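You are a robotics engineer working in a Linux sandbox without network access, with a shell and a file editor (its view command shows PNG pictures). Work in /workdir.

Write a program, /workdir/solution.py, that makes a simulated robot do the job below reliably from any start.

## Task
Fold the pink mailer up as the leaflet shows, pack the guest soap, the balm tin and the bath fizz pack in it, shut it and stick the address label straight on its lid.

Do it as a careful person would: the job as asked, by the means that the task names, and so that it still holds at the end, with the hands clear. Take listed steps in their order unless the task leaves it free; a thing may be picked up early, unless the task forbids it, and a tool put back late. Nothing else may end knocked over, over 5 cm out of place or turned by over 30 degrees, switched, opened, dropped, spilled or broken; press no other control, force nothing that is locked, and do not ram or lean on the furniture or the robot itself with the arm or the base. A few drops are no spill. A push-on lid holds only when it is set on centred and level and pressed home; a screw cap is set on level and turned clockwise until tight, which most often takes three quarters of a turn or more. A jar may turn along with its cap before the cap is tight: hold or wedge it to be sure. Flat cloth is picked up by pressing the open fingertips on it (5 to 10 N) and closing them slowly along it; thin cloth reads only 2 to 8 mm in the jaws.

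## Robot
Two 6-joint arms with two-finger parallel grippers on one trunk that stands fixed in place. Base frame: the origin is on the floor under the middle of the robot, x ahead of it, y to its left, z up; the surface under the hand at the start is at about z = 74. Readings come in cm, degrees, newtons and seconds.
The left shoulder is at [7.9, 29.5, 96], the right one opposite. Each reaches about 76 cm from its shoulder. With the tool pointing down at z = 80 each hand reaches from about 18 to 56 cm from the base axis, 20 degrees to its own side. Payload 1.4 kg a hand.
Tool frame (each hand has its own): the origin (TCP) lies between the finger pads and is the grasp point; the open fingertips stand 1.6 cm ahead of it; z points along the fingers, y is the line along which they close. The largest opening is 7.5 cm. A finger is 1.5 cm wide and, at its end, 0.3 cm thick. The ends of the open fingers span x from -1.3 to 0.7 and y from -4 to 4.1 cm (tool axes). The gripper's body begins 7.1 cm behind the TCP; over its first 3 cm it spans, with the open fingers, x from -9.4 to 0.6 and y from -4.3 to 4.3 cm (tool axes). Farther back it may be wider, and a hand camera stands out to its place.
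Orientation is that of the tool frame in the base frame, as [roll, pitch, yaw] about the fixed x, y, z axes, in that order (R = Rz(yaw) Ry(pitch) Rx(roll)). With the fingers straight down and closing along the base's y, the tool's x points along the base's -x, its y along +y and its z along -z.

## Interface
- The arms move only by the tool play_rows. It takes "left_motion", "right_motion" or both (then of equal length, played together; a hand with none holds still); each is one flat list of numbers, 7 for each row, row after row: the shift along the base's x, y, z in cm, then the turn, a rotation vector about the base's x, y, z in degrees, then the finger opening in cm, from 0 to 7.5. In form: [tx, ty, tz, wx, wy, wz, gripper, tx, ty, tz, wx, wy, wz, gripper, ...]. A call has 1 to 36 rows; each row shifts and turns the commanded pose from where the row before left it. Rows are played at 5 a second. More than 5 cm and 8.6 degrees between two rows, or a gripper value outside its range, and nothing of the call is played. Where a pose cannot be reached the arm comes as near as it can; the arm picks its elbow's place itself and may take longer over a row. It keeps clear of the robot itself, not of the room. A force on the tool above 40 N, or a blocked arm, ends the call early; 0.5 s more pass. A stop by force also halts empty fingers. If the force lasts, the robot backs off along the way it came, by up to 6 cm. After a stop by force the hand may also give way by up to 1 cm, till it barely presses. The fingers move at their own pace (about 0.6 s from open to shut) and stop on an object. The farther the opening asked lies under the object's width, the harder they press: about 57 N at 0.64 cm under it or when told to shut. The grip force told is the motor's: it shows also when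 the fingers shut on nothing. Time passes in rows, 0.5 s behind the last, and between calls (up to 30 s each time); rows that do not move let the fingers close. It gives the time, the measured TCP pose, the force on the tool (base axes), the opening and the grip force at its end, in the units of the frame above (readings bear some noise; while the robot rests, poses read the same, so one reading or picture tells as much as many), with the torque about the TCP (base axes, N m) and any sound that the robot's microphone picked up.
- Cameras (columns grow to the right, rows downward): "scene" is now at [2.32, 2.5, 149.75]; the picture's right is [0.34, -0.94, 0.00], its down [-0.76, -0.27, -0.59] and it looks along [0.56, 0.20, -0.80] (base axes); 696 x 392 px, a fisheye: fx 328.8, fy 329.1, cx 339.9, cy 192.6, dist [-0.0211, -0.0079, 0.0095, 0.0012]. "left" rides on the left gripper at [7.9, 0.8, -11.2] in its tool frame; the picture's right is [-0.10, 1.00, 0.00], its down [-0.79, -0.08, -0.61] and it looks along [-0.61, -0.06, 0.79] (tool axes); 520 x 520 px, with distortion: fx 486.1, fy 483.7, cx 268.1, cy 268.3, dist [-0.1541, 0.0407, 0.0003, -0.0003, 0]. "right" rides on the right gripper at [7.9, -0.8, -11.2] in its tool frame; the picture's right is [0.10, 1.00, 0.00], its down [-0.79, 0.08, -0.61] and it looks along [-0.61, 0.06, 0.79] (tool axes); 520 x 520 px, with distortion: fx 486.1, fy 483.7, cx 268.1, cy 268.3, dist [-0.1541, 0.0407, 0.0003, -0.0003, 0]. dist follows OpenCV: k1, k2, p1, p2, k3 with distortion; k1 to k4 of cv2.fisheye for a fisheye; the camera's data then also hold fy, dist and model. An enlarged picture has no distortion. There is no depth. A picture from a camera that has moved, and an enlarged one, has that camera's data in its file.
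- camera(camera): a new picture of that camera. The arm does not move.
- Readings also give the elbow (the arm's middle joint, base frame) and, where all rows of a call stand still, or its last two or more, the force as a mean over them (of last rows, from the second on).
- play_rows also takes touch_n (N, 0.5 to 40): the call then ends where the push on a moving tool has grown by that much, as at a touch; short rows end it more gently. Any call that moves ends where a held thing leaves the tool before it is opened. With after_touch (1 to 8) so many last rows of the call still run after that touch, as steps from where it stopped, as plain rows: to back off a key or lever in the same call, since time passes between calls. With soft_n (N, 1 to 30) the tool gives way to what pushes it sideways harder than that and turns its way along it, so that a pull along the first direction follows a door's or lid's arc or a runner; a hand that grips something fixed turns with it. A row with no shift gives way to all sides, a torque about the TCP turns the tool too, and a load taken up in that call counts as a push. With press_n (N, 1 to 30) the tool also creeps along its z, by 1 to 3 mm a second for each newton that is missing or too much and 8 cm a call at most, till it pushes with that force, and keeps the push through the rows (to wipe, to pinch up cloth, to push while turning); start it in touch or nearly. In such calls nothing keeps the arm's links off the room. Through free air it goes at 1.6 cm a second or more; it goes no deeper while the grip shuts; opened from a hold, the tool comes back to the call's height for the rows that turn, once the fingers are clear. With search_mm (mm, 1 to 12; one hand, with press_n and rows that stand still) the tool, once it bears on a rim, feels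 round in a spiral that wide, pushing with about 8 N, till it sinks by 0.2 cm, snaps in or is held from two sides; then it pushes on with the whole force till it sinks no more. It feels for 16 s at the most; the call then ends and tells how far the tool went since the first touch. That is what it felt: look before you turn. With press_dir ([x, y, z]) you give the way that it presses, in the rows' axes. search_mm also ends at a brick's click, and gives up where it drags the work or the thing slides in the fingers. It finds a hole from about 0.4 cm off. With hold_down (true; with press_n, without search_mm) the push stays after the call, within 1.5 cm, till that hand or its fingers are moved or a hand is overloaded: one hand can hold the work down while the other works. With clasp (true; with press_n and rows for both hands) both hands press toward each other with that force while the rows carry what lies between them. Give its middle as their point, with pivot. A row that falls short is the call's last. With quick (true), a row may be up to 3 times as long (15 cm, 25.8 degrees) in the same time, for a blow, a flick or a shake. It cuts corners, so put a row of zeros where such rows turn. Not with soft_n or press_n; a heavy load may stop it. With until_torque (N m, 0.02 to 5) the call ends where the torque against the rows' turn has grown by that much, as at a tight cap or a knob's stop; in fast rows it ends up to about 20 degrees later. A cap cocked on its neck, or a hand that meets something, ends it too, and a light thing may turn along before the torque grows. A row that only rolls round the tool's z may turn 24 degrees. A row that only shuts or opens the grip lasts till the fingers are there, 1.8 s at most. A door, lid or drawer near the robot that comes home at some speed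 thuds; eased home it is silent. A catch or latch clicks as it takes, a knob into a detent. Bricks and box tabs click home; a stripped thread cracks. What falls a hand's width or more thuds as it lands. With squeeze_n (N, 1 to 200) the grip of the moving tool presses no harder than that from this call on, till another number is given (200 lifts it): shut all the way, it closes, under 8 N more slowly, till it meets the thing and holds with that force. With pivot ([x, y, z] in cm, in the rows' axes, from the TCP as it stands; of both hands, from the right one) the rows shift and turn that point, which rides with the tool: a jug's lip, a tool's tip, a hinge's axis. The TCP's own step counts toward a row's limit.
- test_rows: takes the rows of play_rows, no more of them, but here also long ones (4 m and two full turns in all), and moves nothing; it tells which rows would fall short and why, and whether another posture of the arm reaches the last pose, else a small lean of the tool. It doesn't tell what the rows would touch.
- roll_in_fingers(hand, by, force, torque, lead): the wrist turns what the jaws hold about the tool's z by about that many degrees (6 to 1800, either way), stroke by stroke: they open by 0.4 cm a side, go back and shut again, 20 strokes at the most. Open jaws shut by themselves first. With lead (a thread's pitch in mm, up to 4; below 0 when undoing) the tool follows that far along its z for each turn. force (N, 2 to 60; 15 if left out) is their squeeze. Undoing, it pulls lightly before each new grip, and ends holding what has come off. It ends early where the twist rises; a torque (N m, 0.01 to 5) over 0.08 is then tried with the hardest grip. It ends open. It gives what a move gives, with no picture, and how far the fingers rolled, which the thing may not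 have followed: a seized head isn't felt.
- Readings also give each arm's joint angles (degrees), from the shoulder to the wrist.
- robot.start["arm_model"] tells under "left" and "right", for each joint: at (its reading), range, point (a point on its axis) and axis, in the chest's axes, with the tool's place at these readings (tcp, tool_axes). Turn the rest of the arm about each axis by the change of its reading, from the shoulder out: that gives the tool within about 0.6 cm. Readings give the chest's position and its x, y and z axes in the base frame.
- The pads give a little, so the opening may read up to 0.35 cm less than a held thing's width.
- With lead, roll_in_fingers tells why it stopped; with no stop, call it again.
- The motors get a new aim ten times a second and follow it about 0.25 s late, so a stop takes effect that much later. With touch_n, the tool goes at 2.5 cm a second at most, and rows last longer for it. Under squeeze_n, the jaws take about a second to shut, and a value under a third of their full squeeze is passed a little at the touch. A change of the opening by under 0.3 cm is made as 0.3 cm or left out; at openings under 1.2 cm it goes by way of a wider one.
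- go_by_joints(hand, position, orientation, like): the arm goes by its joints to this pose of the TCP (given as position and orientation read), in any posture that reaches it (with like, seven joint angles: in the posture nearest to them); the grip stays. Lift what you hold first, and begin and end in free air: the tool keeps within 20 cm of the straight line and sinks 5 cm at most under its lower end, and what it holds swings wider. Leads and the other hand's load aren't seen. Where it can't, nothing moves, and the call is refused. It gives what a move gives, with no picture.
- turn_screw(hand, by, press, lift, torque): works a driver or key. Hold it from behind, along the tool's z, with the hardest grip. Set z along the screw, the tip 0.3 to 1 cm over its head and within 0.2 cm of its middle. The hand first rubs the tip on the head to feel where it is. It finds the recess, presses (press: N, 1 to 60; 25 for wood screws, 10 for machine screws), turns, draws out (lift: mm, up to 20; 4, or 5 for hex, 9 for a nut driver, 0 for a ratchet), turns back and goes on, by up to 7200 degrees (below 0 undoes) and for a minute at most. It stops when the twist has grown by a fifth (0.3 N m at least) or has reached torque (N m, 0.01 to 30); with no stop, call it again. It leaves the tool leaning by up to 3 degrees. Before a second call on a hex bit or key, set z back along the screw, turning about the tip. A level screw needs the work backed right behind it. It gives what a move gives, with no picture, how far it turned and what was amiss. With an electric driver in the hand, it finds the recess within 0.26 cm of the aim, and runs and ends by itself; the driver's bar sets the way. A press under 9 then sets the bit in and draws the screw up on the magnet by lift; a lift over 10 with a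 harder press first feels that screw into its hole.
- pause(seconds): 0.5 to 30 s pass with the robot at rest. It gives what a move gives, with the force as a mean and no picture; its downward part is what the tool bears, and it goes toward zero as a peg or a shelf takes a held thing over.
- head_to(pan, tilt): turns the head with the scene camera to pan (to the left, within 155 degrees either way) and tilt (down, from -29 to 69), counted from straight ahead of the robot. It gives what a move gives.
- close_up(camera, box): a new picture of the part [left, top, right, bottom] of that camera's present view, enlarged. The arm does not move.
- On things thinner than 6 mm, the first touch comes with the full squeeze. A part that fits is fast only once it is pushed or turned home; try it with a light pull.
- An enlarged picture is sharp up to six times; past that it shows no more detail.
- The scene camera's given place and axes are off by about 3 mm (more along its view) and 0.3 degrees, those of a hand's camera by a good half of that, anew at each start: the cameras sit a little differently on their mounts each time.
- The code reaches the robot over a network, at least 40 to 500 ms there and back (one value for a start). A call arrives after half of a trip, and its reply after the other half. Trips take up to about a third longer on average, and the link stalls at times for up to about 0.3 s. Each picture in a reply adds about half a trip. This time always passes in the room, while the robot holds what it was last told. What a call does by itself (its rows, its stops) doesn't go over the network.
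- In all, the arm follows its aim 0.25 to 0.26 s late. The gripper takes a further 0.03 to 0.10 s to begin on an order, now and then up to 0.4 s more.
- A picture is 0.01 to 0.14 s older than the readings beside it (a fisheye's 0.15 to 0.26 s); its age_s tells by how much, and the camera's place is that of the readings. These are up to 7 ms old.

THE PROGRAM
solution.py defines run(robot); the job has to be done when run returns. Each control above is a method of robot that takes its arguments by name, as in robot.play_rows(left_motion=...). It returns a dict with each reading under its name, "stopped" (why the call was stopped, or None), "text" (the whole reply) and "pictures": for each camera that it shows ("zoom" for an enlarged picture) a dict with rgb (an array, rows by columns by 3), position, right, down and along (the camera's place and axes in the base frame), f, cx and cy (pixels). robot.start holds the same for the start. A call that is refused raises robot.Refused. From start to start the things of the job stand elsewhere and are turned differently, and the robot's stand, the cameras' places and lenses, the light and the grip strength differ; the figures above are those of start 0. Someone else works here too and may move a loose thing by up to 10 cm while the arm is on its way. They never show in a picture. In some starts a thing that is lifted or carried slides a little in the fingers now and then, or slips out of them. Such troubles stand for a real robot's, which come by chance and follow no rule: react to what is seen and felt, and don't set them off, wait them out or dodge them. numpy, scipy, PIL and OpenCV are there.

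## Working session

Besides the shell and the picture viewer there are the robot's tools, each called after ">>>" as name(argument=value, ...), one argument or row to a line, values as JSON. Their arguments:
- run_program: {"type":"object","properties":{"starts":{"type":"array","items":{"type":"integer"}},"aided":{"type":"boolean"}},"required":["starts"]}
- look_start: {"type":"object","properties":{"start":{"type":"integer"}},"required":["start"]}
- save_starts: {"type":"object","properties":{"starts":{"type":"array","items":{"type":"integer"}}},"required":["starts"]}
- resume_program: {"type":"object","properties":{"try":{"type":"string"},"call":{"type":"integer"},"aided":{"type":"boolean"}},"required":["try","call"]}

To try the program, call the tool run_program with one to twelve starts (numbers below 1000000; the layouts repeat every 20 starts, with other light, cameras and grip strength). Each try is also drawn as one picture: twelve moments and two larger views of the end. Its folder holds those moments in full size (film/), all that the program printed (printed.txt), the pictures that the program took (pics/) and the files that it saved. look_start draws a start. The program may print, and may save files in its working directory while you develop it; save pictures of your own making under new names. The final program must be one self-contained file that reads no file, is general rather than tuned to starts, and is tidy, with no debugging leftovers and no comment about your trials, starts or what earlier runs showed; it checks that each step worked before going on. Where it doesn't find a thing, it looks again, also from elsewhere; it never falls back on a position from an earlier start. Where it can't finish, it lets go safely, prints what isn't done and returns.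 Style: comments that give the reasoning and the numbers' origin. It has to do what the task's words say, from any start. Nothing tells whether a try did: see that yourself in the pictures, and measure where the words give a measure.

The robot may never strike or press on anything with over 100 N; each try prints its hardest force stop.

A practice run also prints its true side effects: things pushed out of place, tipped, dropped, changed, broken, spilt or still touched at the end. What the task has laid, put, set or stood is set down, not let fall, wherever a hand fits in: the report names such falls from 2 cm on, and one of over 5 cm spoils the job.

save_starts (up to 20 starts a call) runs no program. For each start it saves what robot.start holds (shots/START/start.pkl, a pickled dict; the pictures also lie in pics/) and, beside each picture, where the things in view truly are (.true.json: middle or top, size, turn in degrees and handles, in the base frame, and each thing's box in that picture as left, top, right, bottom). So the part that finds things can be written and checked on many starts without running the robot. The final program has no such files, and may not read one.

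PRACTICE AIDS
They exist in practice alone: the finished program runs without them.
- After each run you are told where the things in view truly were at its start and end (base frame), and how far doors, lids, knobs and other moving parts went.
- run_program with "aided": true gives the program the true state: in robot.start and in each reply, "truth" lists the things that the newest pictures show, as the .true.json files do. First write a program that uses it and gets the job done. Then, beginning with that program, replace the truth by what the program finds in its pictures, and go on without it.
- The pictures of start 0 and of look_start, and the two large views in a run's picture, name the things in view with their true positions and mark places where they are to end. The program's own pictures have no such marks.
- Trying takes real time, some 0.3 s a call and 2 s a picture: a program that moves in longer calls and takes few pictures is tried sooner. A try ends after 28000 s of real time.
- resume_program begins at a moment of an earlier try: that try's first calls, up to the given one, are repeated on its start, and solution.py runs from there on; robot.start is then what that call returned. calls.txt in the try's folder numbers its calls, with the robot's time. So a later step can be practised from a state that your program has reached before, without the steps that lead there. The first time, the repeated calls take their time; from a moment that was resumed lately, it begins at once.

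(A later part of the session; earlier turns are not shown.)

>>> run_program(
  starts=[60,61,62,63,64,65,66,67,68,69,72,74],
  aided=true,
)

```text
start 60: the program ran to its end; ended at 924 s after 389 calls; force stops 0; side effects: none; picture: runs/134_start60/film.png
truly, at the start (base frame, cm): pink mailer middle [34.4, -7.5, 74.1], turned -92.0 degrees; guest soap middle [44.9, 43.3, 75.9], turned -178.0 degrees; pink mailer inside top [34.8, -7.5, 74.3], turned -92.0 degrees; balm tin middle [45.1, 35.5, 75.8], turned -178.0 degrees; bath fizz pack middle [45.4, 27.7, 76.0], turned -178.0 degrees; address label middle [45.2, -35.6, 81.5], turned -78.0 degrees; pink mailer front wall middle [26.2, -7.2, 74.1], turned to 0.0 degrees (shut 90.0, open 0.0); gift board middle [45.1, 35.5, 74.4], turned -178.0 degrees; pink mailer left front ear middle [26.7, 3.8, 74.1], turned to -0.0 degrees (shut 90.0, open 0.0); pink mailer left outer wall middle [34.9, 4.0, 74.1], turned to -0.0 degrees (shut 90.0, open 0.0); pink mailer left inner wall middle [35.1, 9.9, 74.1], turned to 0.0 degrees (shut 90.0, open 0.0); pink mailer right front ear middle [25.9, -18.1, 74.1], turned to -0.0 degrees (shut 90.0, open 0.0); pink mailer left wall top middle [35.0, 7.0, 74.1], turned to 0.0 degrees (shut 90.0, open 0.0); pink mailer right outer wall middle [34.0, -19.0, 74.1], turned to -0.0 degrees (shut 90.0, open 0.0); pink mailer back wall middle [42.8, -7.8, 74.1], turned to -0.0 degrees (shut 90.0, open 0.0); pink mailer left back ear middle [43.0, 3.2, 74.1], turned to 0.0 degrees (shut 90.0, open 0.0)
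truly, at the end (base frame, cm): pink mailer middle [47.0, 3.7, 74.1], turned -89.0 degrees; address label middle [46.6, 1.3, 79.4], turned -91.0 degrees; label feeder middle [48.9, -34.8, 77.7], turned -78.0 degrees; pink mailer left front ear middle [43.6, 12.2, 76.7], turned to 89.5 degrees (shut 90.0, open 0.0); pink mailer left wall top middle [46.9, 12.2, 79.5], turned to 81.6 degrees (shut 90.0, open 0.0)
truly, parts that move: pink mailer front wall turns from 90 (shut) to 0 (open) degrees: 0 at the start, 0 to 146.3 on the way, 89.2 at the end; pink mailer left front ear turns from 90 (shut) to 0 (open) degrees: -0 at the start, -22.9 to 168.6 on the way, 89.5 at the end; pink mailer left outer wall turns from 90 (shut) to 0 (open) degrees: -0 at the start, -1.1 to 90.5 on the way, 89.5 at the end; pink mailer left inner wall turns from 90 (shut) to 0 (open) degrees: 0 at the start, -0.4 to 110.2 on the way, 97.6 at the end; pink mailer right front ear turns from 90 (shut) to 0 (open) degrees: -0 at the start, -27.9 to 171.2 on the way, 89.5 at the end; pink mailer left wall top turns from 90 (shut) to 0 (open) degrees: 0 at the start, -0.5 to 99.4 on the way, 81.6 at the end; pink mailer right outer wall turns from 90 (shut) to 0 (open) degrees: -0 at the start, -1.5 to 90.5 on the way, 89.5 at the end; pink mailer back wall turns from 90 (shut) to 0 (open) degrees: -0 at the start, -0 to 91.3 on the way, 91.3 at the end

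start 61: the program ran to its end; ended at 860 s after 392 calls; force stops 0; side effects: none; picture: runs/134_start61/film.png
truly, at the start (base frame, cm): pink mailer middle [42.6, -5.9, 74.1], turned -102.0 degrees; guest soap middle [55.0, 27.5, 75.9], turned -25.0 degrees; pink mailer inside top [43.0, -6.0, 74.3], turned -102.0 degrees; balm tin middle [58.3, 34.6, 75.8], turned -25.0 degrees; bath fizz pack middle [61.6, 41.7, 76.0], turned -25.0 degrees; address label middle [46.0, -42.4, 81.5], turned -53.0 degrees; label feeder middle [49.1, -40.1, 77.7], turned -53.0 degrees; pink mailer right inner wall middle [39.1, -22.9, 74.1], turned to 0.0 degrees (shut 90.0, open 0.0); pink mailer right wall top middle [39.7, -20.1, 74.1], turned to 0.0 degrees (shut 90.0, open 0.0); pink mailer right front ear middle [32.4, -15.0, 74.1], turned to -0.0 degrees (shut 90.0, open 0.0); pink mailer right outer wall middle [40.3, -17.1, 74.1], turned to -0.0 degrees (shut 90.0, open 0.0); pink mailer right back ear middle [48.4, -18.3, 74.1], turned to 0.0 degrees (shut 90.0, open 0.0); pink mailer right lid wing middle [56.9, -18.7, 74.1], turned to 0.0 degrees (shut 90.0, open 0.0)
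truly, at the end (base frame, cm): pink mailer middle [47.2, 5.4, 74.1], turned -87.0 degrees; address label middle [47.0, 3.2, 79.4], turned -87.0 degrees; label feeder middle [49.0, -40.1, 77.7], turned -53.0 degrees; pink mailer left front ear middle [43.5, 13.7, 76.7], turned to 89.5 degrees (shut 90.0, open 0.0); pink mailer left wall top middle [46.7, 13.9, 79.5], turned to 82.1 degrees (shut 90.0, open 0.0); pink mailer left outer wall middle [46.6, 14.2, 76.8], turned to 89.5 degrees (shut 90.0, open 0.0); pink mailer left inner wall middle [46.7, 13.5, 76.9], turned to 97.0 degrees (shut 90.0, open 0.0); pink mailer left lid wing middle [46.7, 13.1, 77.3], turned to 88.8 degrees (shut 90.0, open 0.0)
truly, parts that move: pink mailer right inner wall turns from 90 (shut) to 0 (open) degrees: 0 at the start, 0 to 99.6 on the way, 97.4 at the end; pink mailer right wall top turns from 90 (shut) to 0 (open) degrees: 0 at the start, -0.1 to 99.4 on the way, 81.7 at the end; pink mailer right front ear turns from 90 (shut) to 0 (open) degrees: -0 at the start, -27.2 to 172 on the way, 89.5 at the end; pink mailer right outer wall turns from 90 (shut) to 0 (open) degrees: -0 at the start, -0 to 90.5 on the way, 89.5 at the end; pink mailer right back ear turns from 90 (shut) to 0 (open) degrees: 0 at the start, 0 to 172 on the way, 89.5 at the end; pink mailer right lid wing turns from 90 (shut) to 0 (open) degrees: 0 at the start, 0 to 147.7 on the way, 88.8 at the end; pink mailer front wall turns from 90 (shut) to 0 (open) degrees: 0 at the start, 0 to 146 on the way, 89.2 at the end; pink mailer left front ear turns from 90 (shut) to 0 (open) degrees: -0 at the start, -24.7 to 171.8 on the way, 89.5 at the end

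start 62: the program crashed; ended at 34 s after 37 calls; force stops 0; side effects: none; picture: runs/134_start62/film.png
truly, at the start (base frame, cm): pink mailer middle [45.6, -5.5, 74.2], turned -87.0 degrees; guest soap middle [43.8, 33.9, 75.9], turned -94.0 degrees; pink mailer inside top [46.0, -5.5, 74.3], turned -87.0 degrees; balm tin middle [51.6, 33.3, 75.8], turned -94.0 degrees; bath fizz pack middle [59.4, 32.7, 76.0], turned -94.0 degrees; address label middle [48.0, -34.3, 81.5], turned -65.0 degrees; pink mailer front wall middle [37.3, -6.0, 74.2], turned to 0.1 degrees (shut 90.0, open 0.0); pink mailer right front ear middle [38.1, -16.9, 74.2], turned to 0.0 degrees (shut 90.0, open 0.0); pink mailer left front ear middle [36.8, 5.0, 74.2], turned to 0.3 degrees (shut 90.0, open 0.0); pink mailer right outer wall middle [46.3, -17.0, 74.2], turned to 0.0 degrees (shut 90.0, open 0.0); pink mailer left outer wall middle [44.9, 6.0, 74.2], turned to -0.0 degrees (shut 90.0, open 0.0); pink mailer right wall top middle [46.5, -20.0, 74.2], turned to -0.0 degrees (shut 90.0, open 0.0); pink mailer left wall top middle [44.7, 9.0, 74.2], turned to -0.0 degrees (shut 90.0, open 0.0); pink mailer right inner wall middle [46.6, -22.9, 74.2], turned to -0.0 degrees (shut 90.0, open 0.0); pink mailer back wall middle [53.9, -5.0, 74.2], turned to 0.3 degrees (shut 90.0, open 0.0); pink mailer left inner wall middle [44.6, 11.9, 74.2], turned to -0.0 degrees (shut 90.0, open 0.0)
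truly, at the end (base frame, cm): pink mailer middle [45.6, -5.5, 74.2], turned -87.0 degrees; guest soap middle [43.8, 33.9, 75.9], turned -94.0 degrees; pink mailer inside top [46.0, -5.5, 74.3], turned -87.0 degrees; balm tin middle [51.6, 33.3, 75.8], turned -94.0 degrees; bath fizz pack middle [59.4, 32.7, 76.0], turned -94.0 degrees; address label middle [48.0, -34.3, 81.5], turned -65.0 degrees; label feeder middle [51.4, -32.7, 77.7], turned -65.0 degrees; gift board middle [51.6, 33.3, 74.4], turned -94.0 degrees; pink mailer right inner wall middle [46.6, -22.9, 74.2], turned to -0.0 degrees (shut 90.0, open 0.0); pink mailer right front ear middle [38.1, -16.9, 74.2], turned to 0.0 degrees (shut 90.0, open 0.0); pink mailer right wall top middle [46.5, -20.0, 74.2], turned to -0.0 degrees (shut 90.0, open 0.0); pink mailer right outer wall middle [46.3, -17.0, 74.2], turned to 0.0 degrees (shut 90.0, open 0.0)
truly, parts that move: pink mailer front wall turns from 90 (shut) to 0 (open) degrees: 0.1 at the start, 0.1 to 0.1 on the way, 0.1 at the end; pink mailer right front ear turns from 90 (shut) to 0 (open) degrees: 0 at the start, 0 to 0 on the way, 0 at the end; pink mailer left front ear turns from 90 (shut) to 0 (open) degrees: 0.3 at the start, 0.3 to 0.3 on the way, 0.3 at the end; pink mailer right outer wall turns from 90 (shut) to 0 (open) degrees: 0 at the start, 0 to 0 on the way, 0 at the end; pink mailer left outer wall turns from 90 (shut) to 0 (open) degrees: -0 at the start, -0 to -0 on the way, -0 at the end; pink mailer right wall top turns from 90 (shut) to 0 (open) degrees: -0 at the start, -0 to -0 on the way, -0 at the end; pink mailer left wall top turns from 90 (shut) to 0 (open) degrees: -0 at the start, -0 to -0 on the way, -0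 at the end; pink mailer right inner wall turns from 90 (shut) to 0 (open) degrees: -0 at the start, -0 to -0 on the way, -0 at the end
Traceback (most recent call last):
  File "solution.py", line 2284, in run
    globals()[name](j, *args) if name.startswith('x_') else getattr(j, name)(*args)
                                                            ~~~~~~~~~~~~~~~~^^^^^^^
  File "solution.py", line 1855, in prepare
    raise Failed("could not make out the things on the table")
<run_path>.Failed: could not make out the things on the table

During handling of the above exception, another exception occurred:

Traceback (most recent call last):
  File "solution.py", line 2288, in run
    j.snap('fail')
    ~~~~~~^^^^^^^^
  File "solution.py", line 2261, in snap
    self.zoom(apply(self.box, (2, 0, 4)), radius); self.show(tag='@' + tag + ' ' + sorted(os.listdir('pics'))[-1][:3])
              ~~~~~^^^^^^^^^^^^^^^^^^^^^
  File "solution.py", line 64, in apply
    return np.asarray(pts, float) @ T[:3, :3].T + T[:3, 3]
                                    ~^^^^^^^^
TypeError: 'NoneType' object is not subscriptable

start 63: the program ran to its end; ended at 961 s after 416 calls; force stops 0; side effects: none; picture: runs/134_start63/film.png
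truly, at the start (base frame, cm): pink mailer middle [40.3, 3.2, 74.1], turned -57.0 degrees; guest soap middle [41.5, 27.7, 75.9], turned -25.0 degrees; pink mailer inside top [40.7, 3.4, 74.3], turned -57.0 degrees; balm tin middle [44.8, 34.8, 75.8], turned -25.0 degrees; bath fizz pack middle [48.1, 41.9, 76.0], turned -25.0 degrees; pink mailer front wall middle [33.4, -1.3, 74.1], turned to 0.0 degrees (shut 90.0, open 0.0); pink mailer left front ear middle [27.5, 7.9, 74.1], turned to -0.0 degrees (shut 90.0, open 0.0); pink mailer right front ear middle [39.5, -10.5, 74.1], turned to -0.0 degrees (shut 90.0, open 0.0); pink mailer left inner wall middle [30.8, 17.8, 74.1], turned to 0.0 degrees (shut 90.0, open 0.0); pink mailer left wall top middle [32.4, 15.3, 74.1], turned to 0.0 degrees (shut 90.0, open 0.0); pink mailer left outer wall middle [34.0, 12.8, 74.1], turned to -0.0 degrees (shut 90.0, open 0.0); pink mailer right outer wall middle [46.7, -6.4, 74.1], turned to -0.0 degrees (shut 90.0, open 0.0); pink mailer right wall top middle [48.3, -8.9, 74.1], turned to 0.0 degrees (shut 90.0, open 0.0); pink mailer left back ear middle [41.2, 16.8, 74.1], turned to 0.0 degrees (shut 90.0, open 0.0); pink mailer right inner wall middle [49.9, -11.4, 74.1], turned to 0.0 degrees (shut 90.0, open 0.0); pink mailer back wall middle [47.3, 7.8, 74.1], turned to -0.0 degrees (shut 90.0, open 0.0)
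truly, at the end (base frame, cm): pink mailer middle [47.9, 2.2, 74.1], turned -87.0 degrees; address label middle [47.8, 0.6, 79.4], turned -89.0 degrees; label feeder middle [43.7, -41.1, 77.7], turned -69.0 degrees
truly, parts that move: pink mailer front wall turns from 90 (shut) to 0 (open) degrees: 0 at the start, 0 to 144.5 on the way, 89.2 at the end; pink mailer left front ear turns from 90 (shut) to 0 (open) degrees: -0 at the start, -22.8 to 164.7 on the way, 89.5 at the end; pink mailer right front ear turns from 90 (shut) to 0 (open) degrees: -0 at the start, -22.8 to 170.1 on the way, 89.5 at the end; pink mailer left inner wall turns from 90 (shut) to 0 (open) degrees: 0 at the start, 0 to 99.7 on the way, 97.1 at the end; pink mailer left wall top turns from 90 (shut) to 0 (open) degrees: 0 at the start, -0.1 to 98.2 on the way, 82 at the end; pink mailer left outer wall turns from 90 (shut) to 0 (open) degrees: -0 at the start, -0.6 to 90.4 on the way, 89.5 at the end; pink mailer right outer wall turns from 90 (shut) to 0 (open) degrees: -0 at the start, -1.3 to 90.5 on the way, 89.5 at the end; pink mailer right wall top turns from 90 (shut) to 0 (open) degrees: 0 at the start, -0.8 to 99.5 on the way, 81.3 at the end

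start 64: the program ran to its end; ended at 888 s after 392 calls; force stops 0; side effects: none; picture: runs/134_start64/film.png
truly, at the start (base frame, cm): pink mailer middle [32.5, -13.1, 74.1], turned -60.0 degrees; guest soap middle [52.5, 33.3, 75.9], turned 112.0 degrees; pink mailer inside top [32.8, -12.9, 74.3], turned -60.0 degrees; balm tin middle [45.3, 30.4, 75.8], turned 112.0 degrees; bath fizz pack middle [38.0, 27.5, 76.0], turned 112.0 degrees; address label middle [42.0, -45.1, 81.5], turned -84.0 degrees; pink mailer front wall middle [25.3, -17.2, 74.1], turned to 0.0 degrees (shut 90.0, open 0.0); pink mailer back wall middle [39.7, -9.0, 74.1], turned to -0.0 degrees (shut 90.0, open 0.0); pink mailer left outer wall middle [26.7, -3.1, 74.1], turned to -0.0 degrees (shut 90.0, open 0.0); pink mailer right outer wall middle [38.2, -23.1, 74.1], turned to -0.0 degrees (shut 90.0, open 0.0); pink mailer left front ear middle [19.9, -7.7, 74.1], turned to -0.0 degrees (shut 90.0, open 0.0); pink mailer right front ear middle [30.9, -26.7, 74.1], turned to -0.0 degrees (shut 90.0, open 0.0); pink mailer left inner wall middle [23.8, 2.0, 74.1], turned to 0.0 degrees (shut 90.0, open 0.0); pink mailer left back ear middle [34.1, 0.5, 74.1], turned to 0.0 degrees (shut 90.0, open 0.0); pink mailer left wall top middle [25.2, -0.6, 74.1], turned to 0.0 degrees (shut 90.0, open 0.0); pink mailer right wall top middle [39.7, -25.7, 74.1], turned to 0.0 degrees (shut 90.0, open 0.0)
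truly, at the end (base frame, cm): pink mailer middle [48.5, 3.0, 74.1], turned -88.0 degrees; address label middle [48.9, 1.3, 79.4], turned -89.0 degrees; label feeder middle [45.8, -44.6, 77.7], turned -84.0 degrees; pink mailer left front ear middle [45.1, 11.4, 76.7], turned to 89.5 degrees (shut 90.0, open 0.0); pink mailer left wall top middle [48.3, 11.5, 79.5], turned to 82.9 degrees (shut 90.0, open 0.0)
truly, parts that move: pink mailer front wall turns from 90 (shut) to 0 (open) degrees: 0 at the start, 0 to 145.6 on the way, 89.3 at the end; pink mailer back wall turns from 90 (shut) to 0 (open) degrees: -0 at the start, -0 to 91.2 on the way, 91.2 at the end; pink mailer left outer wall turns from 90 (shut) to 0 (open) degrees: -0 at the start, -1.1 to 90.5 on the way, 89.5 at the end; pink mailer right outer wall turns from 90 (shut) to 0 (open) degrees: -0 at the start, -0.6 to 90.5 on the way, 89.5 at the end; pink mailer left front ear turns from 90 (shut) to 0 (open) degrees: -0 at the start, -23.4 to 166.4 on the way, 89.5 at the end; pink mailer right front ear turns from 90 (shut) to 0 (open) degrees: -0 at the start, -26 to 168.9 on the way, 89.5 at the end; pink mailer left inner wall turns from 90 (shut) to 0 (open) degrees: 0 at the start, 0 to 110.5 on the way, 96.3 at the end; pink mailer left back ear turns from 90 (shut) to 0 (open) degrees: 0 at the start, 0 to 172 on the way, 89.5 at the end

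start 65: the program ran to its end; ended at 881 s after 388 calls; force stops 0; side effects: none; picture: runs/134_start65/film.png
truly, at the start (base frame, cm): pink mailer middle [40.2, -1.0, 74.1], turned -87.0 degrees; guest soap middle [48.1, 23.7, 75.9], turned -64.0 degrees; pink mailer inside top [40.6, -1.0, 74.3], turned -87.0 degrees; balm tin middle [55.1, 27.2, 75.8], turned -64.0 degrees; bath fizz pack middle [62.1, 30.6, 76.0], turned -64.0 degrees; address label middle [48.3, -43.4, 81.5], turned -80.0 degrees; pink mailer right front ear middle [32.5, -12.3, 74.1], turned to -0.0 degrees (shut 90.0, open 0.0); pink mailer right outer wall middle [40.7, -12.5, 74.1], turned to -0.0 degrees (shut 90.0, open 0.0); pink mailer front wall middle [32.0, -1.4, 74.1], turned to 0.0 degrees (shut 90.0, open 0.0); pink mailer right wall top middle [40.9, -15.5, 74.1], turned to 0.0 degrees (shut 90.0, open 0.0); pink mailer right inner wall middle [41.0, -18.4, 74.1], turned to 0.0 degrees (shut 90.0, open 0.0); pink mailer right back ear middle [48.9, -11.6, 74.1], turned to 0.0 degrees (shut 90.0, open 0.0); pink mailer back wall middle [48.5, -0.7, 74.1], turned to -0.0 degrees (shut 90.0, open 0.0); pink mailer left front ear middle [31.6, 9.6, 74.1], turned to -0.0 degrees (shut 90.0, open 0.0); pink mailer left outer wall middle [39.7, 10.5, 74.1], turned to -0.0 degrees (shut 90.0, open 0.0); pink mailer right lid wing middle [57.2, -9.9, 74.1], turned to 0.0 degrees (shut 90.0, open 0.0)
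truly, at the end (base frame, cm): pink mailer middle [46.9, 3.0, 74.1], turned -89.0 degrees; address label middle [47.1, 0.9, 79.4], turned -89.0 degrees; label feeder middle [52.0, -42.7, 77.7], turned -80.0 degrees; gift board middle [55.1, 27.2, 74.4], turned -64.0 degrees; pink mailer left front ear middle [43.6, 11.5, 76.7], turned to 89.5 degrees (shut 90.0, open 0.0); pink mailer left wall top middle [46.8, 11.6, 79.5], turned to 81.4 degrees (shut 90.0, open 0.0)
truly, parts that move: pink mailer right front ear turns from 90 (shut) to 0 (open) degrees: -0 at the start, -27.9 to 170.6 on the way, 89.5 at the end; pink mailer right outer wall turns from 90 (shut) to 0 (open) degrees: -0 at the start, -0 to 90.5 on the way, 89.6 at the end; pink mailer front wall turns from 90 (shut) to 0 (open) degrees: 0 at the start, 0 to 146.8 on the way, 89.3 at the end; pink mailer right wall top turns from 90 (shut) to 0 (open) degrees: 0 at the start, -0.1 to 98.8 on the way, 80.1 at the end; pink mailer right inner wall turns from 90 (shut) to 0 (open) degrees: 0 at the start, 0 to 103.4 on the way, 99 at the end; pink mailer right back ear turns from 90 (shut) to 0 (open) degrees: 0 at the start, 0 to 172 on the way, 89.5 at the end; pink mailer back wall turns from 90 (shut) to 0 (open) degrees: -0 at the start, -0 to 91.3 on the way, 91.2 at the end; pink mailer left front ear turns from 90 (shut) to 0 (open) degrees: -0 at the start, -24.4 to 169.5 on the way, 89.5 at the end

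start 66: the program ran to its end; ended at 923 s after 416 calls; force stops 0; side effects: none; picture: runs/134_start66/film.png
truly, at the start (base frame, cm): pink mailer middle [23.5, 8.1, 74.1], turned -57.0 degrees; guest soap middle [22.4, 47.4, 75.9], turned -150.0 degrees; pink mailer inside top [23.8, 8.3, 74.3], turned -57.0 degrees; balm tin middle [26.3, 40.7, 75.8], turned -150.0 degrees; bath fizz pack middle [30.3, 34.0, 76.0], turned -150.0 degrees; address label middle [23.6, -27.4, 81.5], turned -115.0 degrees; gift board middle [26.3, 40.7, 74.4], turned -150.0 degrees; pink mailer right outer wall middle [29.8, -1.6, 74.1], turned to -0.0 degrees (shut 90.0, open 0.0); pink mailer right wall top middle [31.4, -4.1, 74.1], turned to 0.0 degrees (shut 90.0, open 0.0); pink mailer right front ear middle [22.6, -5.6, 74.1], turned to -0.0 degrees (shut 90.0, open 0.0); pink mailer right back ear middle [36.3, 3.3, 74.1], turned to 0.0 degrees (shut 90.0, open 0.0); pink mailer front wall middle [16.6, 3.5, 74.1], turned to 0.0 degrees (shut 90.0, open 0.0); pink mailer back wall middle [30.5, 12.6, 74.1], turned to -0.0 degrees (shut 90.0, open 0.0); pink mailer right inner wall middle [33.0, -6.6, 74.1], turned to 0.0 degrees (shut 90.0, open 0.0); pink mailer left lid wing middle [32.2, 25.1, 74.1], turned to 0.0 degrees (shut 90.0, open 0.0); pink mailer left back ear middle [24.4, 21.7, 74.1], turned to 0.0 degrees (shut 90.0, open 0.0)
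truly, at the end (base frame, cm): pink mailer middle [42.6, 0.8, 74.1], turned -63.0 degrees; address label middle [43.8, -0.6, 79.4], turned -62.0 degrees; label feeder middle [27.0, -29.0, 77.7], turned -115.0 degrees; mailer leaflet middle [59.9, 34.4, 87.3], turned -75.0 degrees; folded blue t-shirt middle [61.7, -37.5, 77.1], turned -89.0 degrees; pink mailer left wall top middle [38.7, 8.4, 79.5], turned to 85.7 degrees (shut 90.0, open 0.0); pink mailer left outer wall middle [38.5, 8.7, 76.8], turned to 89.5 degrees (shut 90.0, open 0.0); folded blue t-shirt middle [62.7, -37.1, 75.0], turned -91.0 degrees
truly, parts that move: pink mailer right outer wall turns from 90 (shut) to 0 (open) degrees: -0 at the start, -0.1 to 90.5 on the way, 89.6 at the end; pink mailer right wall top turns from 90 (shut) to 0 (open) degrees: 0 at the start, -0.1 to 99.2 on the way, 80.2 at the end; pink mailer right front ear turns from 90 (shut) to 0 (open) degrees: -0 at the start, -65.7 to 161.8 on the way, 89.5 at the end; pink mailer right back ear turns from 90 (shut) to 0 (open) degrees: 0 at the start, 0 to 172 on the way, 89.5 at the end; pink mailer front wall turns from 90 (shut) to 0 (open) degrees: 0 at the start, 0 to 156.9 on the way, 89.2 at the end; pink mailer back wall turns from 90 (shut) to 0 (open) degrees: -0 at the start, -0 to 91.4 on the way, 91.2 at the end; pink mailer right inner wall turns from 90 (shut) to 0 (open) degrees: 0 at the start, 0 to 102.9 on the way, 98.9 at the end; pink mailer left lid wing turns from 90 (shut) to 0 (open) degrees: 0 at the start, 0 to 145.7 on the way, 88.8 at the end

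start 67: the program ran to its end; ended at 889 s after 395 calls; force stops 0; side effects: none; picture: runs/134_start67/film.png
truly, at the start (base frame, cm): pink mailer middle [26.9, -9.9, 74.1], turned -97.0 degrees; guest soap middle [41.9, 34.3, 75.9], turned 140.0 degrees; pink mailer inside top [27.3, -9.9, 74.3], turned -97.0 degrees; balm tin middle [36.9, 28.3, 75.8], turned 140.0 degrees; bath fizz pack middle [31.9, 22.3, 76.0], turned 140.0 degrees; address label middle [35.5, -37.8, 81.5], turned -72.0 degrees; gift board middle [36.9, 28.3, 74.4], turned 140.0 degrees; pink mailer left inner wall middle [29.0, 7.4, 74.1], turned to 0.0 degrees (shut 90.0, open 0.0); pink mailer left wall top middle [28.6, 4.5, 74.1], turned to 0.0 degrees (shut 90.0, open 0.0); pink mailer front wall middle [18.7, -8.9, 74.1], turned to 0.0 degrees (shut 90.0, open 0.0); pink mailer left outer wall middle [28.3, 1.5, 74.1], turned to -0.0 degrees (shut 90.0, open 0.0); pink mailer back wall middle [35.2, -10.9, 74.1], turned to -0.0 degrees (shut 90.0, open 0.0); pink mailer left front ear middle [20.1, 2.0, 74.1], turned to -0.0 degrees (shut 90.0, open 0.0); pink mailer left back ear middle [36.3, 0.0, 74.1], turned to 0.0 degrees (shut 90.0, open 0.0); pink mailer right outer wall middle [25.5, -21.3, 74.1], turned to -0.0 degrees (shut 90.0, open 0.0); pink mailer right back ear middle [33.7, -21.8, 74.1], turned to 0.0 degrees (shut 90.0, open 0.0)
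truly, at the end (base frame, cm): pink mailer middle [46.5, 3.1, 74.1], turned -83.0 degrees; address label middle [46.0, 1.0, 79.4], turned -85.0 degrees; label feeder middle [39.1, -36.6, 77.7], turned -72.0 degrees; gift board middle [36.9, 28.3, 74.4], turned 140.0 degrees; pink mailer left wall top middle [45.6, 11.6, 79.5], turned to 84.4 degrees (shut 90.0, open 0.0); pink mailer left front ear middle [42.4, 11.2, 76.7], turned to 89.5 degrees (shut 90.0, open 0.0)
truly, parts that move: pink mailer left inner wall turns from 90 (shut) to 0 (open) degrees: 0 at the start, -0.2 to 97.7 on the way, 94.8 at the end; pink mailer left wall top turns from 90 (shut) to 0 (open) degrees: 0 at the start, -0.4 to 99.5 on the way, 84.4 at the end; pink mailer front wall turns from 90 (shut) to 0 (open) degrees: 0 at the start, 0 to 152.9 on the way, 89.2 at the end; pink mailer left outer wall turns from 90 (shut) to 0 (open) degrees: -0 at the start, -1.3 to 90.5 on the way, 89.5 at the end; pink mailer back wall turns from 90 (shut) to 0 (open) degrees: -0 at the start, -0 to 91.5 on the way, 91.3 at the end; pink mailer left front ear turns from 90 (shut) to 0 (open) degrees: -0 at the start, -52.2 to 163.9 on the way, 89.5 at the end; pink mailer left back ear turns from 90 (shut) to 0 (open) degrees: 0 at the start, 0 to 170.2 on the way, 89.5 at the end; pink mailer right outer wall turns from 90 (shut) to 0 (open) degrees: -0 at the start, -0.3 to 90.5 on the way, 89.5 at the end

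start 68: the program ran to its end; ended at 923 s after 421 calls; force stops 0; side effects: none; picture: runs/134_start68/film.png
truly, at the start (base frame, cm): pink mailer middle [39.9, 10.6, 74.1], turned -79.0 degrees; guest soap middle [46.0, 48.1, 75.9], turned 107.0 degrees; pink mailer inside top [40.3, 10.7, 74.3], turned -79.0 degrees; balm tin middle [38.5, 45.9, 75.8], turned 107.0 degrees; bath fizz pack middle [31.0, 43.7, 76.0], turned 107.0 degrees; address label middle [37.1, -31.7, 81.5], turned -55.0 degrees; pink mailer right front ear middle [33.9, -1.7, 74.1], turned to -0.0 degrees (shut 90.0, open 0.0); pink mailer front wall middle [31.8, 9.1, 74.1], turned to 0.0 degrees (shut 90.0, open 0.0); pink mailer right outer wall middle [42.1, -0.7, 74.1], turned to -0.0 degrees (shut 90.0, open 0.0); pink mailer right wall top middle [42.6, -3.6, 74.1], turned to 0.0 degrees (shut 90.0, open 0.0); pink mailer right inner wall middle [43.2, -6.5, 74.1], turned to 0.0 degrees (shut 90.0, open 0.0); pink mailer left inner wall middle [36.7, 27.7, 74.1], turned to 0.0 degrees (shut 90.0, open 0.0); pink mailer left front ear middle [29.9, 19.9, 74.1], turned to -0.0 degrees (shut 90.0, open 0.0); pink mailer left wall top middle [37.2, 24.9, 74.1], turned to 0.0 degrees (shut 90.0, open 0.0); pink mailer left outer wall middle [37.8, 21.9, 74.1], turned to -0.0 degrees (shut 90.0, open 0.0); pink mailer right back ear middle [50.0, 1.4, 74.1], turned to 0.0 degrees (shut 90.0, open 0.0)
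truly, at the end (base frame, cm): pink mailer middle [47.3, 2.9, 74.1], turned -91.0 degrees; address label middle [47.2, 0.6, 79.4], turned -92.0 degrees; label feeder middle [40.2, -29.5, 77.7], turned -55.0 degrees; pink mailer left front ear middle [44.3, 11.4, 76.7], turned to 89.5 degrees (shut 90.0, open 0.0); pink mailer left wall top middle [47.5, 11.4, 79.5], turned to 83.1 degrees (shut 90.0, open 0.0)
truly, parts that move: pink mailer right front ear turns from 90 (shut) to 0 (open) degrees: -0 at the start, -39 to 166.8 on the way, 89.5 at the end; pink mailer front wall turns from 90 (shut) to 0 (open) degrees: 0 at the start, 0 to 149.4 on the way, 89.3 at the end; pink mailer right outer wall turns from 90 (shut) to 0 (open) degrees: -0 at the start, -0.9 to 90.5 on the way, 89.5 at the end; pink mailer right wall top turns from 90 (shut) to 0 (open) degrees: 0 at the start, -0.1 to 99.6 on the way, 81.8 at the end; pink mailer right inner wall turns from 90 (shut) to 0 (open) degrees: 0 at the start, 0 to 101.3 on the way, 97.4 at the end; pink mailer left inner wall turns from 90 (shut) to 0 (open) degrees: 0 at the start, -0.2 to 99.3 on the way, 96 at the end; pink mailer left front ear turns from 90 (shut) to 0 (open) degrees: -0 at the start, -39 to 166.8 on the way, 89.5 at the end; pink mailer left wall top turns from 90 (shut) to 0 (open) degrees: 0 at the start, -0.3 to 99.4 on the way, 83.1 at the end

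start 69: the program ran to its end; ended at 1059 s after 408 calls; force stops 0; side effects: none; picture: runs/134_start69/film.png
truly, at the start (base frame, cm): pink mailer middle [37.9, -1.9, 74.1], turned -98.0 degrees; guest soap middle [55.3, 22.2, 75.9], turned 57.0 degrees; pink mailer inside top [38.3, -2.0, 74.3], turned -98.0 degrees; balm tin middle [48.8, 26.4, 75.8], turned 57.0 degrees; bath fizz pack middle [42.2, 30.6, 76.0], turned 57.0 degrees; address label middle [35.3, -47.5, 81.5], turned -62.0 degrees; pink mailer right front ear middle [28.3, -11.7, 74.1], turned to -0.0 degrees (shut 90.0, open 0.0); pink mailer right outer wall middle [36.3, -13.3, 74.1], turned to -0.0 degrees (shut 90.0, open 0.0); pink mailer right wall top middle [35.9, -16.3, 74.1], turned to 0.0 degrees (shut 90.0, open 0.0); pink mailer right inner wall middle [35.5, -19.2, 74.1], turned to 0.0 degrees (shut 90.0, open 0.0); pink mailer front wall middle [29.7, -0.8, 74.1], turned to 0.0 degrees (shut 90.0, open 0.0); pink mailer right back ear middle [44.5, -13.9, 74.1], turned to 0.0 degrees (shut 90.0, open 0.0); pink mailer back wall middle [46.1, -3.1, 74.1], turned to -0.0 degrees (shut 90.0, open 0.0); pink mailer right lid wing middle [53.0, -13.7, 74.1], turned to 0.0 degrees (shut 90.0, open 0.0); pink mailer left front ear middle [31.3, 10.1, 74.1], turned to -0.0 degrees (shut 90.0, open 0.0); pink mailer left outer wall middle [39.5, 9.5, 74.1], turned to -0.0 degrees (shut 90.0, open 0.0)
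truly, at the end (base frame, cm): pink mailer middle [47.6, 3.0, 74.1], turned -89.0 degrees; address label middle [47.2, 1.1, 79.4], turned -90.0 degrees; label feeder middle [38.6, -45.7, 77.7], turned -62.0 degrees; gift board middle [48.8, 26.4, 74.4], turned 57.0 degrees; pink mailer left front ear middle [44.2, 11.5, 76.7], turned to 89.5 degrees (shut 90.0, open 0.0)
truly, parts that move: pink mailer right front ear turns from 90 (shut) to 0 (open) degrees: -0 at the start, -27.4 to 169.4 on the way, 89.5 at the end; pink mailer right outer wall turns from 90 (shut) to 0 (open) degrees: -0 at the start, -1 to 90.5 on the way, 89.5 at the end; pink mailer right wall top turns from 90 (shut) to 0 (open) degrees: 0 at the start, -0.5 to 99.4 on the way, 80.8 at the end; pink mailer right inner wall turns from 90 (shut) to 0 (open) degrees: 0 at the start, -0.4 to 110.8 on the way, 98.3 at the end; pink mailer front wall turns from 90 (shut) to 0 (open) degrees: 0 at the start, 0 to 146.1 on the way, 89.2 at the end; pink mailer right back ear turns from 90 (shut) to 0 (open) degrees: 0 at the start, 0 to 172 on the way, 89.5 at the end; pink mailer back wall turns from 90 (shut) to 0 (open) degrees: -0 at the start, -0 to 91.3 on the way, 91.3 at the end; pink mailer right lid wing turns from 90 (shut) to 0 (open) degrees: 0 at the start, 0 to 147.1 on the way, 88.8 at the end

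start 72: the program ran to its end; ended at 1070 s after 408 calls; force stops 0; side effects: none; picture: runs/134_start72/film.png
truly, at the start (base frame, cm): pink mailer middle [28.5, 4.5, 74.1], turned -94.0 degrees; guest soap middle [41.2, 49.1, 75.9], turned 137.0 degrees; pink mailer inside top [28.9, 4.5, 74.3], turned -94.0 degrees; balm tin middle [35.9, 43.3, 75.8], turned 137.0 degrees; bath fizz pack middle [30.7, 37.6, 76.0], turned 137.0 degrees; address label middle [32.2, -29.0, 81.5], turned -70.0 degrees; pink mailer right outer wall middle [27.8, -7.0, 74.1], turned to -0.0 degrees (shut 90.0, open 0.0); pink mailer front wall middle [20.3, 5.0, 74.1], turned to 0.0 degrees (shut 90.0, open 0.0); pink mailer right front ear middle [19.7, -5.9, 74.1], turned to -0.0 degrees (shut 90.0, open 0.0); pink mailer back wall middle [36.8, 4.0, 74.1], turned to -0.0 degrees (shut 90.0, open 0.0); pink mailer right wall top middle [27.6, -10.0, 74.1], turned to 0.0 degrees (shut 90.0, open 0.0); pink mailer right back ear middle [36.0, -7.0, 74.1], turned to 0.0 degrees (shut 90.0, open 0.0); pink mailer right inner wall middle [27.4, -12.9, 74.1], turned to 0.0 degrees (shut 90.0, open 0.0); pink mailer left outer wall middle [29.3, 16.0, 74.1], turned to -0.0 degrees (shut 90.0, open 0.0); pink mailer left front ear middle [21.1, 16.0, 74.1], turned to -0.0 degrees (shut 90.0, open 0.0); pink mailer left back ear middle [37.4, 14.9, 74.1], turned to 0.0 degrees (shut 90.0, open 0.0)
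truly, at the end (base frame, cm): pink mailer middle [48.5, 3.5, 74.1], turned -86.0 degrees; address label middle [48.7, 1.3, 79.4], turned -87.0 degrees; label feeder middle [35.8, -27.7, 77.7], turned -70.0 degrees; pink mailer left front ear middle [44.8, 11.8, 76.7], turned to 89.5 degrees (shut 90.0, open 0.0); mailer leaflet middle [66.9, 38.1, 87.3], turned -91.0 degrees; pink mailer left wall top middle [48.0, 12.0, 79.5], turned to 82.4 degrees (shut 90.0, open 0.0)
truly, parts that move: pink mailer right outer wall turns from 90 (shut) to 0 (open) degrees: -0 at the start, -0.5 to 90.5 on the way, 89.5 at the end; pink mailer front wall turns from 90 (shut) to 0 (open) degrees: 0 at the start, 0 to 149.1 on the way, 89.2 at the end; pink mailer right front ear turns from 90 (shut) to 0 (open) degrees: -0 at the start, -37.9 to 171.5 on the way, 89.5 at the end; pink mailer back wall turns from 90 (shut) to 0 (open) degrees: -0 at the start, -0 to 91.4 on the way, 91.3 at the end; pink mailer right wall top turns from 90 (shut) to 0 (open) degrees: 0 at the start, 0 to 99.5 on the way, 82.2 at the end; pink mailer right back ear turns from 90 (shut) to 0 (open) degrees: 0 at the start, 0 to 172 on the way, 89.5 at the end; pink mailer right inner wall turns from 90 (shut) to 0 (open) degrees: 0 at the start, 0 to 100.9 on the way, 97 at the end; pink mailer left outer wall turns from 90 (shut) to 0 (open) degrees: -0 at the start, -1 to 90.5 on the way, 89.5 at the end

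start 74: the program ran to its end; ended at 895 s after 377 calls; force stops 0; side effects: none; picture: runs/134_start74/film.png
truly, at the start (base frame, cm): pink mailer middle [32.1, -3.3, 74.1], turned -94.0 degrees; guest soap middle [59.0, 26.4, 75.9], turned 124.0 degrees; pink mailer inside top [32.5, -3.3, 74.3], turned -94.0 degrees; balm tin middle [52.5, 22.0, 75.8], turned 124.0 degrees; bath fizz pack middle [46.0, 17.6, 76.0], turned 124.0 degrees; address label middle [44.8, -42.7, 81.5], turned -93.0 degrees; pink mailer right outer wall middle [31.2, -14.8, 74.1], turned to -0.0 degrees (shut 90.0, open 0.0); pink mailer right wall top middle [31.0, -17.8, 74.1], turned to 0.0 degrees (shut 90.0, open 0.0); pink mailer right inner wall middle [30.7, -20.7, 74.1], turned to 0.0 degrees (shut 90.0, open 0.0); pink mailer right front ear middle [23.1, -13.6, 74.1], turned to -0.0 degrees (shut 90.0, open 0.0); pink mailer right back ear middle [39.4, -14.9, 74.1], turned to 0.0 degrees (shut 90.0, open 0.0); pink mailer front wall middle [23.9, -2.7, 74.1], turned to 0.0 degrees (shut 90.0, open 0.0); pink mailer back wall middle [40.4, -4.0, 74.1], turned to -0.0 degrees (shut 90.0, open 0.0); pink mailer right lid wing middle [47.9, -14.2, 74.1], turned to 0.0 degrees (shut 90.0, open 0.0); pink mailer lid middle [48.5, -4.6, 74.1], turned to -0.0 degrees (shut 90.0, open 0.0); pink mailer left outer wall middle [33.0, 8.2, 74.1], turned to -0.0 degrees (shut 90.0, open 0.0)
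truly, at the end (base frame, cm): pink mailer middle [48.1, -0.8, 74.1], turned -90.0 degrees; address label middle [48.2, -3.0, 79.4], turned -91.0 degrees; label feeder middle [48.6, -42.8, 77.7], turned -93.0 degrees; gift board middle [52.5, 22.0, 74.4], turned 124.0 degrees
truly, parts that move: pink mailer right outer wall turns from 90 (shut) to 0 (open) degrees: -0 at the start, -0 to 90.5 on the way, 89.5 at the end; pink mailer right wall top turns from 90 (shut) to 0 (open) degrees: 0 at the start, 0 to 98.4 on the way, 80.8 at the end; pink mailer right inner wall turns from 90 (shut) to 0 (open) degrees: 0 at the start, 0 to 110.1 on the way, 98.4 at the end; pink mailer right front ear turns from 90 (shut) to 0 (open) degrees: -0 at the start, -27.6 to 170.4 on the way, 89.5 at the end; pink mailer right back ear turns from 90 (shut) to 0 (open) degrees: 0 at the start, 0 to 172 on the way, 89.5 at the end; pink mailer front wall turns from 90 (shut) to 0 (open) degrees: 0 at the start, 0 to 146.1 on the way, 89.3 at the end; pink mailer back wall turns from 90 (shut) to 0 (open) degrees: -0 at the start, -0 to 91.3 on the way, 91.2 at the end; pink mailer right lid wing turns from 90 (shut) to 0 (open) degrees: 0 at the start, 0 to 146.2 on the way, 88.8 at the end
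```

```bash
cd /workdir; mkdir -p keep && cp -r runs/134_start62/pics keep/62; ./S 134 | grep -v 'SEE\|lid [0-9]*$' | grep -v '^ <' | sed 's/ <prepare.*//' | cut -c1-170; ls keep/62 | grep png | tr '\n' ' '; sed -n '309,385p' dev/d_move.py
```

```text
#### 134_start60
#### 134_start61
#### 134_start62 
  Mishap while looking around: the mailer was not found.
  Mishap while looking around: the mailer was not found.
  Mishap while looking around: the mailer was not found.
  <run_path>.Failed: could not make out the things on the table prepare

#### 134_start63
  Mishap while trying to shut the lid: the tuck is not held bent.
#### 134_start64
#### 134_start65
#### 134_start66
#### 134_start67
  Mishap while trying to shut the lid: the tuck is not held bent.
  !! 355 ['stopped in row 8 (left hand): the held thing left the tool; the commanded pose is now the measured one']
#### 134_start68
#### 134_start69
#### 134_start72
  Mishap while trying to shut the lid: the tuck is not held bent.
  !! 365 ['stopped in row 1 (left hand): the held thing left the tool; the commanded pose is now the measured one']
#### 134_start74
000_left.png 000_right.png 000_scene.png 005_scene.png 008_scene.png 011_scene.png 014_scene.png 017_scene.png 020_scene.png 023_scene.png 026_scene.png 029_scene.png 032_scene.png 035_scene.png 038_scene.png     def calibrate(self):
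        """Find the flat blank, and view it with each hand's camera in six attitudes that spread over the wrist's range. Each view refines the errors
        of arms and cameras; the joints' lags in these moves give their friction."""
        self.park(*HANDS)
        self.scene_mount = np.eye(4)
        for pan, tilt in ((0, 58), (15, 50), (-15, 50), (0, 66)):
            blank = search_blank(self.overview(pan, tilt), self.table)
            if blank is not None:
                break
        else:
            raise Failed("the mailer was not found")
        view = self.zoom(apply(blank, (6, 0, 0)), 24)
        above = Sighting(view, inv(view.T) @ blank, (25, 12, 6, 4, 3))
        self.wood, sights = {"scene": above.wood}, []
        for hand, arm in self.arm.items():
            s, lags = SIDE[hand], []
            middle = apply(blank, (3, 0, 0))
            bearing = np.degrees(np.arctan2(middle[1] - 30 * s, middle[0] - 6))
            for turn, tilt, roll, distance in ((0, 20, 85, 32), (-50, 35, 100, 26), (-30, 12, 20, 31),
                                               (0, 5, -10, 26), (40, 30, -110, 31), (-40, 30, -50, 27)):
                R = aim(bearing + s * turn, tilt, s * roll)
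                # The camera's place and line of sight in tool axes are those of the robot's description.
                T = tool(middle, R, np.array([7.9, 0, -11.2]) + distance * np.array([-0.61, 0, 0.79]))
                T[2, 3] = max(T[2, 3], self.table + 11)
                T[0, 3] = max(T[0, 3], 33)
                while ik(hand, T)[1] < 6 and ik(hand, T)[0][2] < 70:
                    T[:3, 3] -= rot(Z, bearing) @ X
                if ik(hand, T)[1] < 3:
                    continue
                self.go(hand, T, speed=20, swing=True, rest=3)
                view = self.hand_view(hand)
                sight = Sighting(view, inv(view.T) @ blank, (60, 40, 25, 15, 8, 5, 4))
                lags.append((arm.way, ik(hand, arm.sent)[0] - arm.q_read))
                print(hand, sight.good, len(sight.points), arm.q.round())  #dev
                if sight.good:
                    sights.append((arm, arm.q_read, arm.way, view.on_tool, sight))
                    blank = self.adjust(blank, above, sights)
                    self.wood[hand] = sight.wood
            way, lag = np.array(lags).transpose(1, 2, 0)
            for j in range(6):
                A = np.r_[np.c_[np.ones(way.shape[1]), way[j]], np.eye(2)]
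                arm.bias[j], arm.friction[j] = np.linalg.lstsq(A, np.r_[lag[j], arm.bias[j], arm.friction[j]], rcond=None)[0]
            self.park(hand)
        self.box = blank
        self.overview()
        return self.look() < 1.5 and all(sum(sight[0] is arm for sight in sights) >= 3 for arm in self.arm.values())

    def adjust(self, blank, above, sights):
        """Fit the blank's place, the table's height and the errors of arms and cameras so that all sightings agree. Gives the blank's place."""
        def weights(sight):
            return np.linalg.cholesky(np.linalg.inv(np.linalg.inv(sight.information) + np.diag(np.repeat((0.04, 0.08), 3) ** 2))).T

        def offset(A, B):
            D = inv(A) @ B
            return np.r_[D[:3, 3], rotvec(D[:3, :3])]

        def adopt(x):
            for arm, y in zip(self.arm.values(), x[10:].reshape(2, -1)):
                shoulder = pose(p=(6, 30 * SIDE[arm.hand], 96))
                arm.offset, arm.mount, arm.stand = y[:6], nudge(y[6:12]), shoulder @ nudge(np.r_[y[12:], 0]) @ inv(shoulder)
            self.table, self.scene_mount = 74 + x[2], nudge(x[4:10])
            return level(blank[0, 3] + x[0], blank[1, 3] + x[1], self.table, yaw_of(blank) + x[3])

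        def misfit(x):
            place = adopt(x)
            cameras = [above.view.T @ self.scene_mount]
            cameras += [arm.stand @ fk(arm.hand, q + arm.offset + slack(q, way)) @ on_tool @ arm.mount for arm, q, way, on_tool, _ in sights]
            errors = np.concatenate([W @ offset(sight.blank, inv(camera) @ place) for camera, (sight, W) in zip(cameras, weighted)])
            return np.r_[x / spread, errors / (1 + (errors / 3) ** 2) ** 0.25]

        # Likely sizes of the errors, after the robot's description: joints, camera mount, shoulder; then blank, scene camera, both arms.
        per_arm = [0.6, 0.35, 0.2, 1.7, 1.6, 2.2] + [0.17, 0.17, 0.25] + [0.13] * 3 + [0.43] * 3 + [0.7] * 2
        spread = np.array([3, 3, 0.1, 5] + [0.25, 0.25, 0.4] + [0.25] * 3 + 2 * per_arm)
        weighted = [(sight, weights(sight)) for sight in [above] + [sight[-1] for sight in sights]]
        fit = least_squares(misfit, 0 * spread, x_scale=spread, ftol=1e-4)
        self.dev_fit = fit.x, fit.fun[44:].std()  #dev
        return adopt(fit.x)
```

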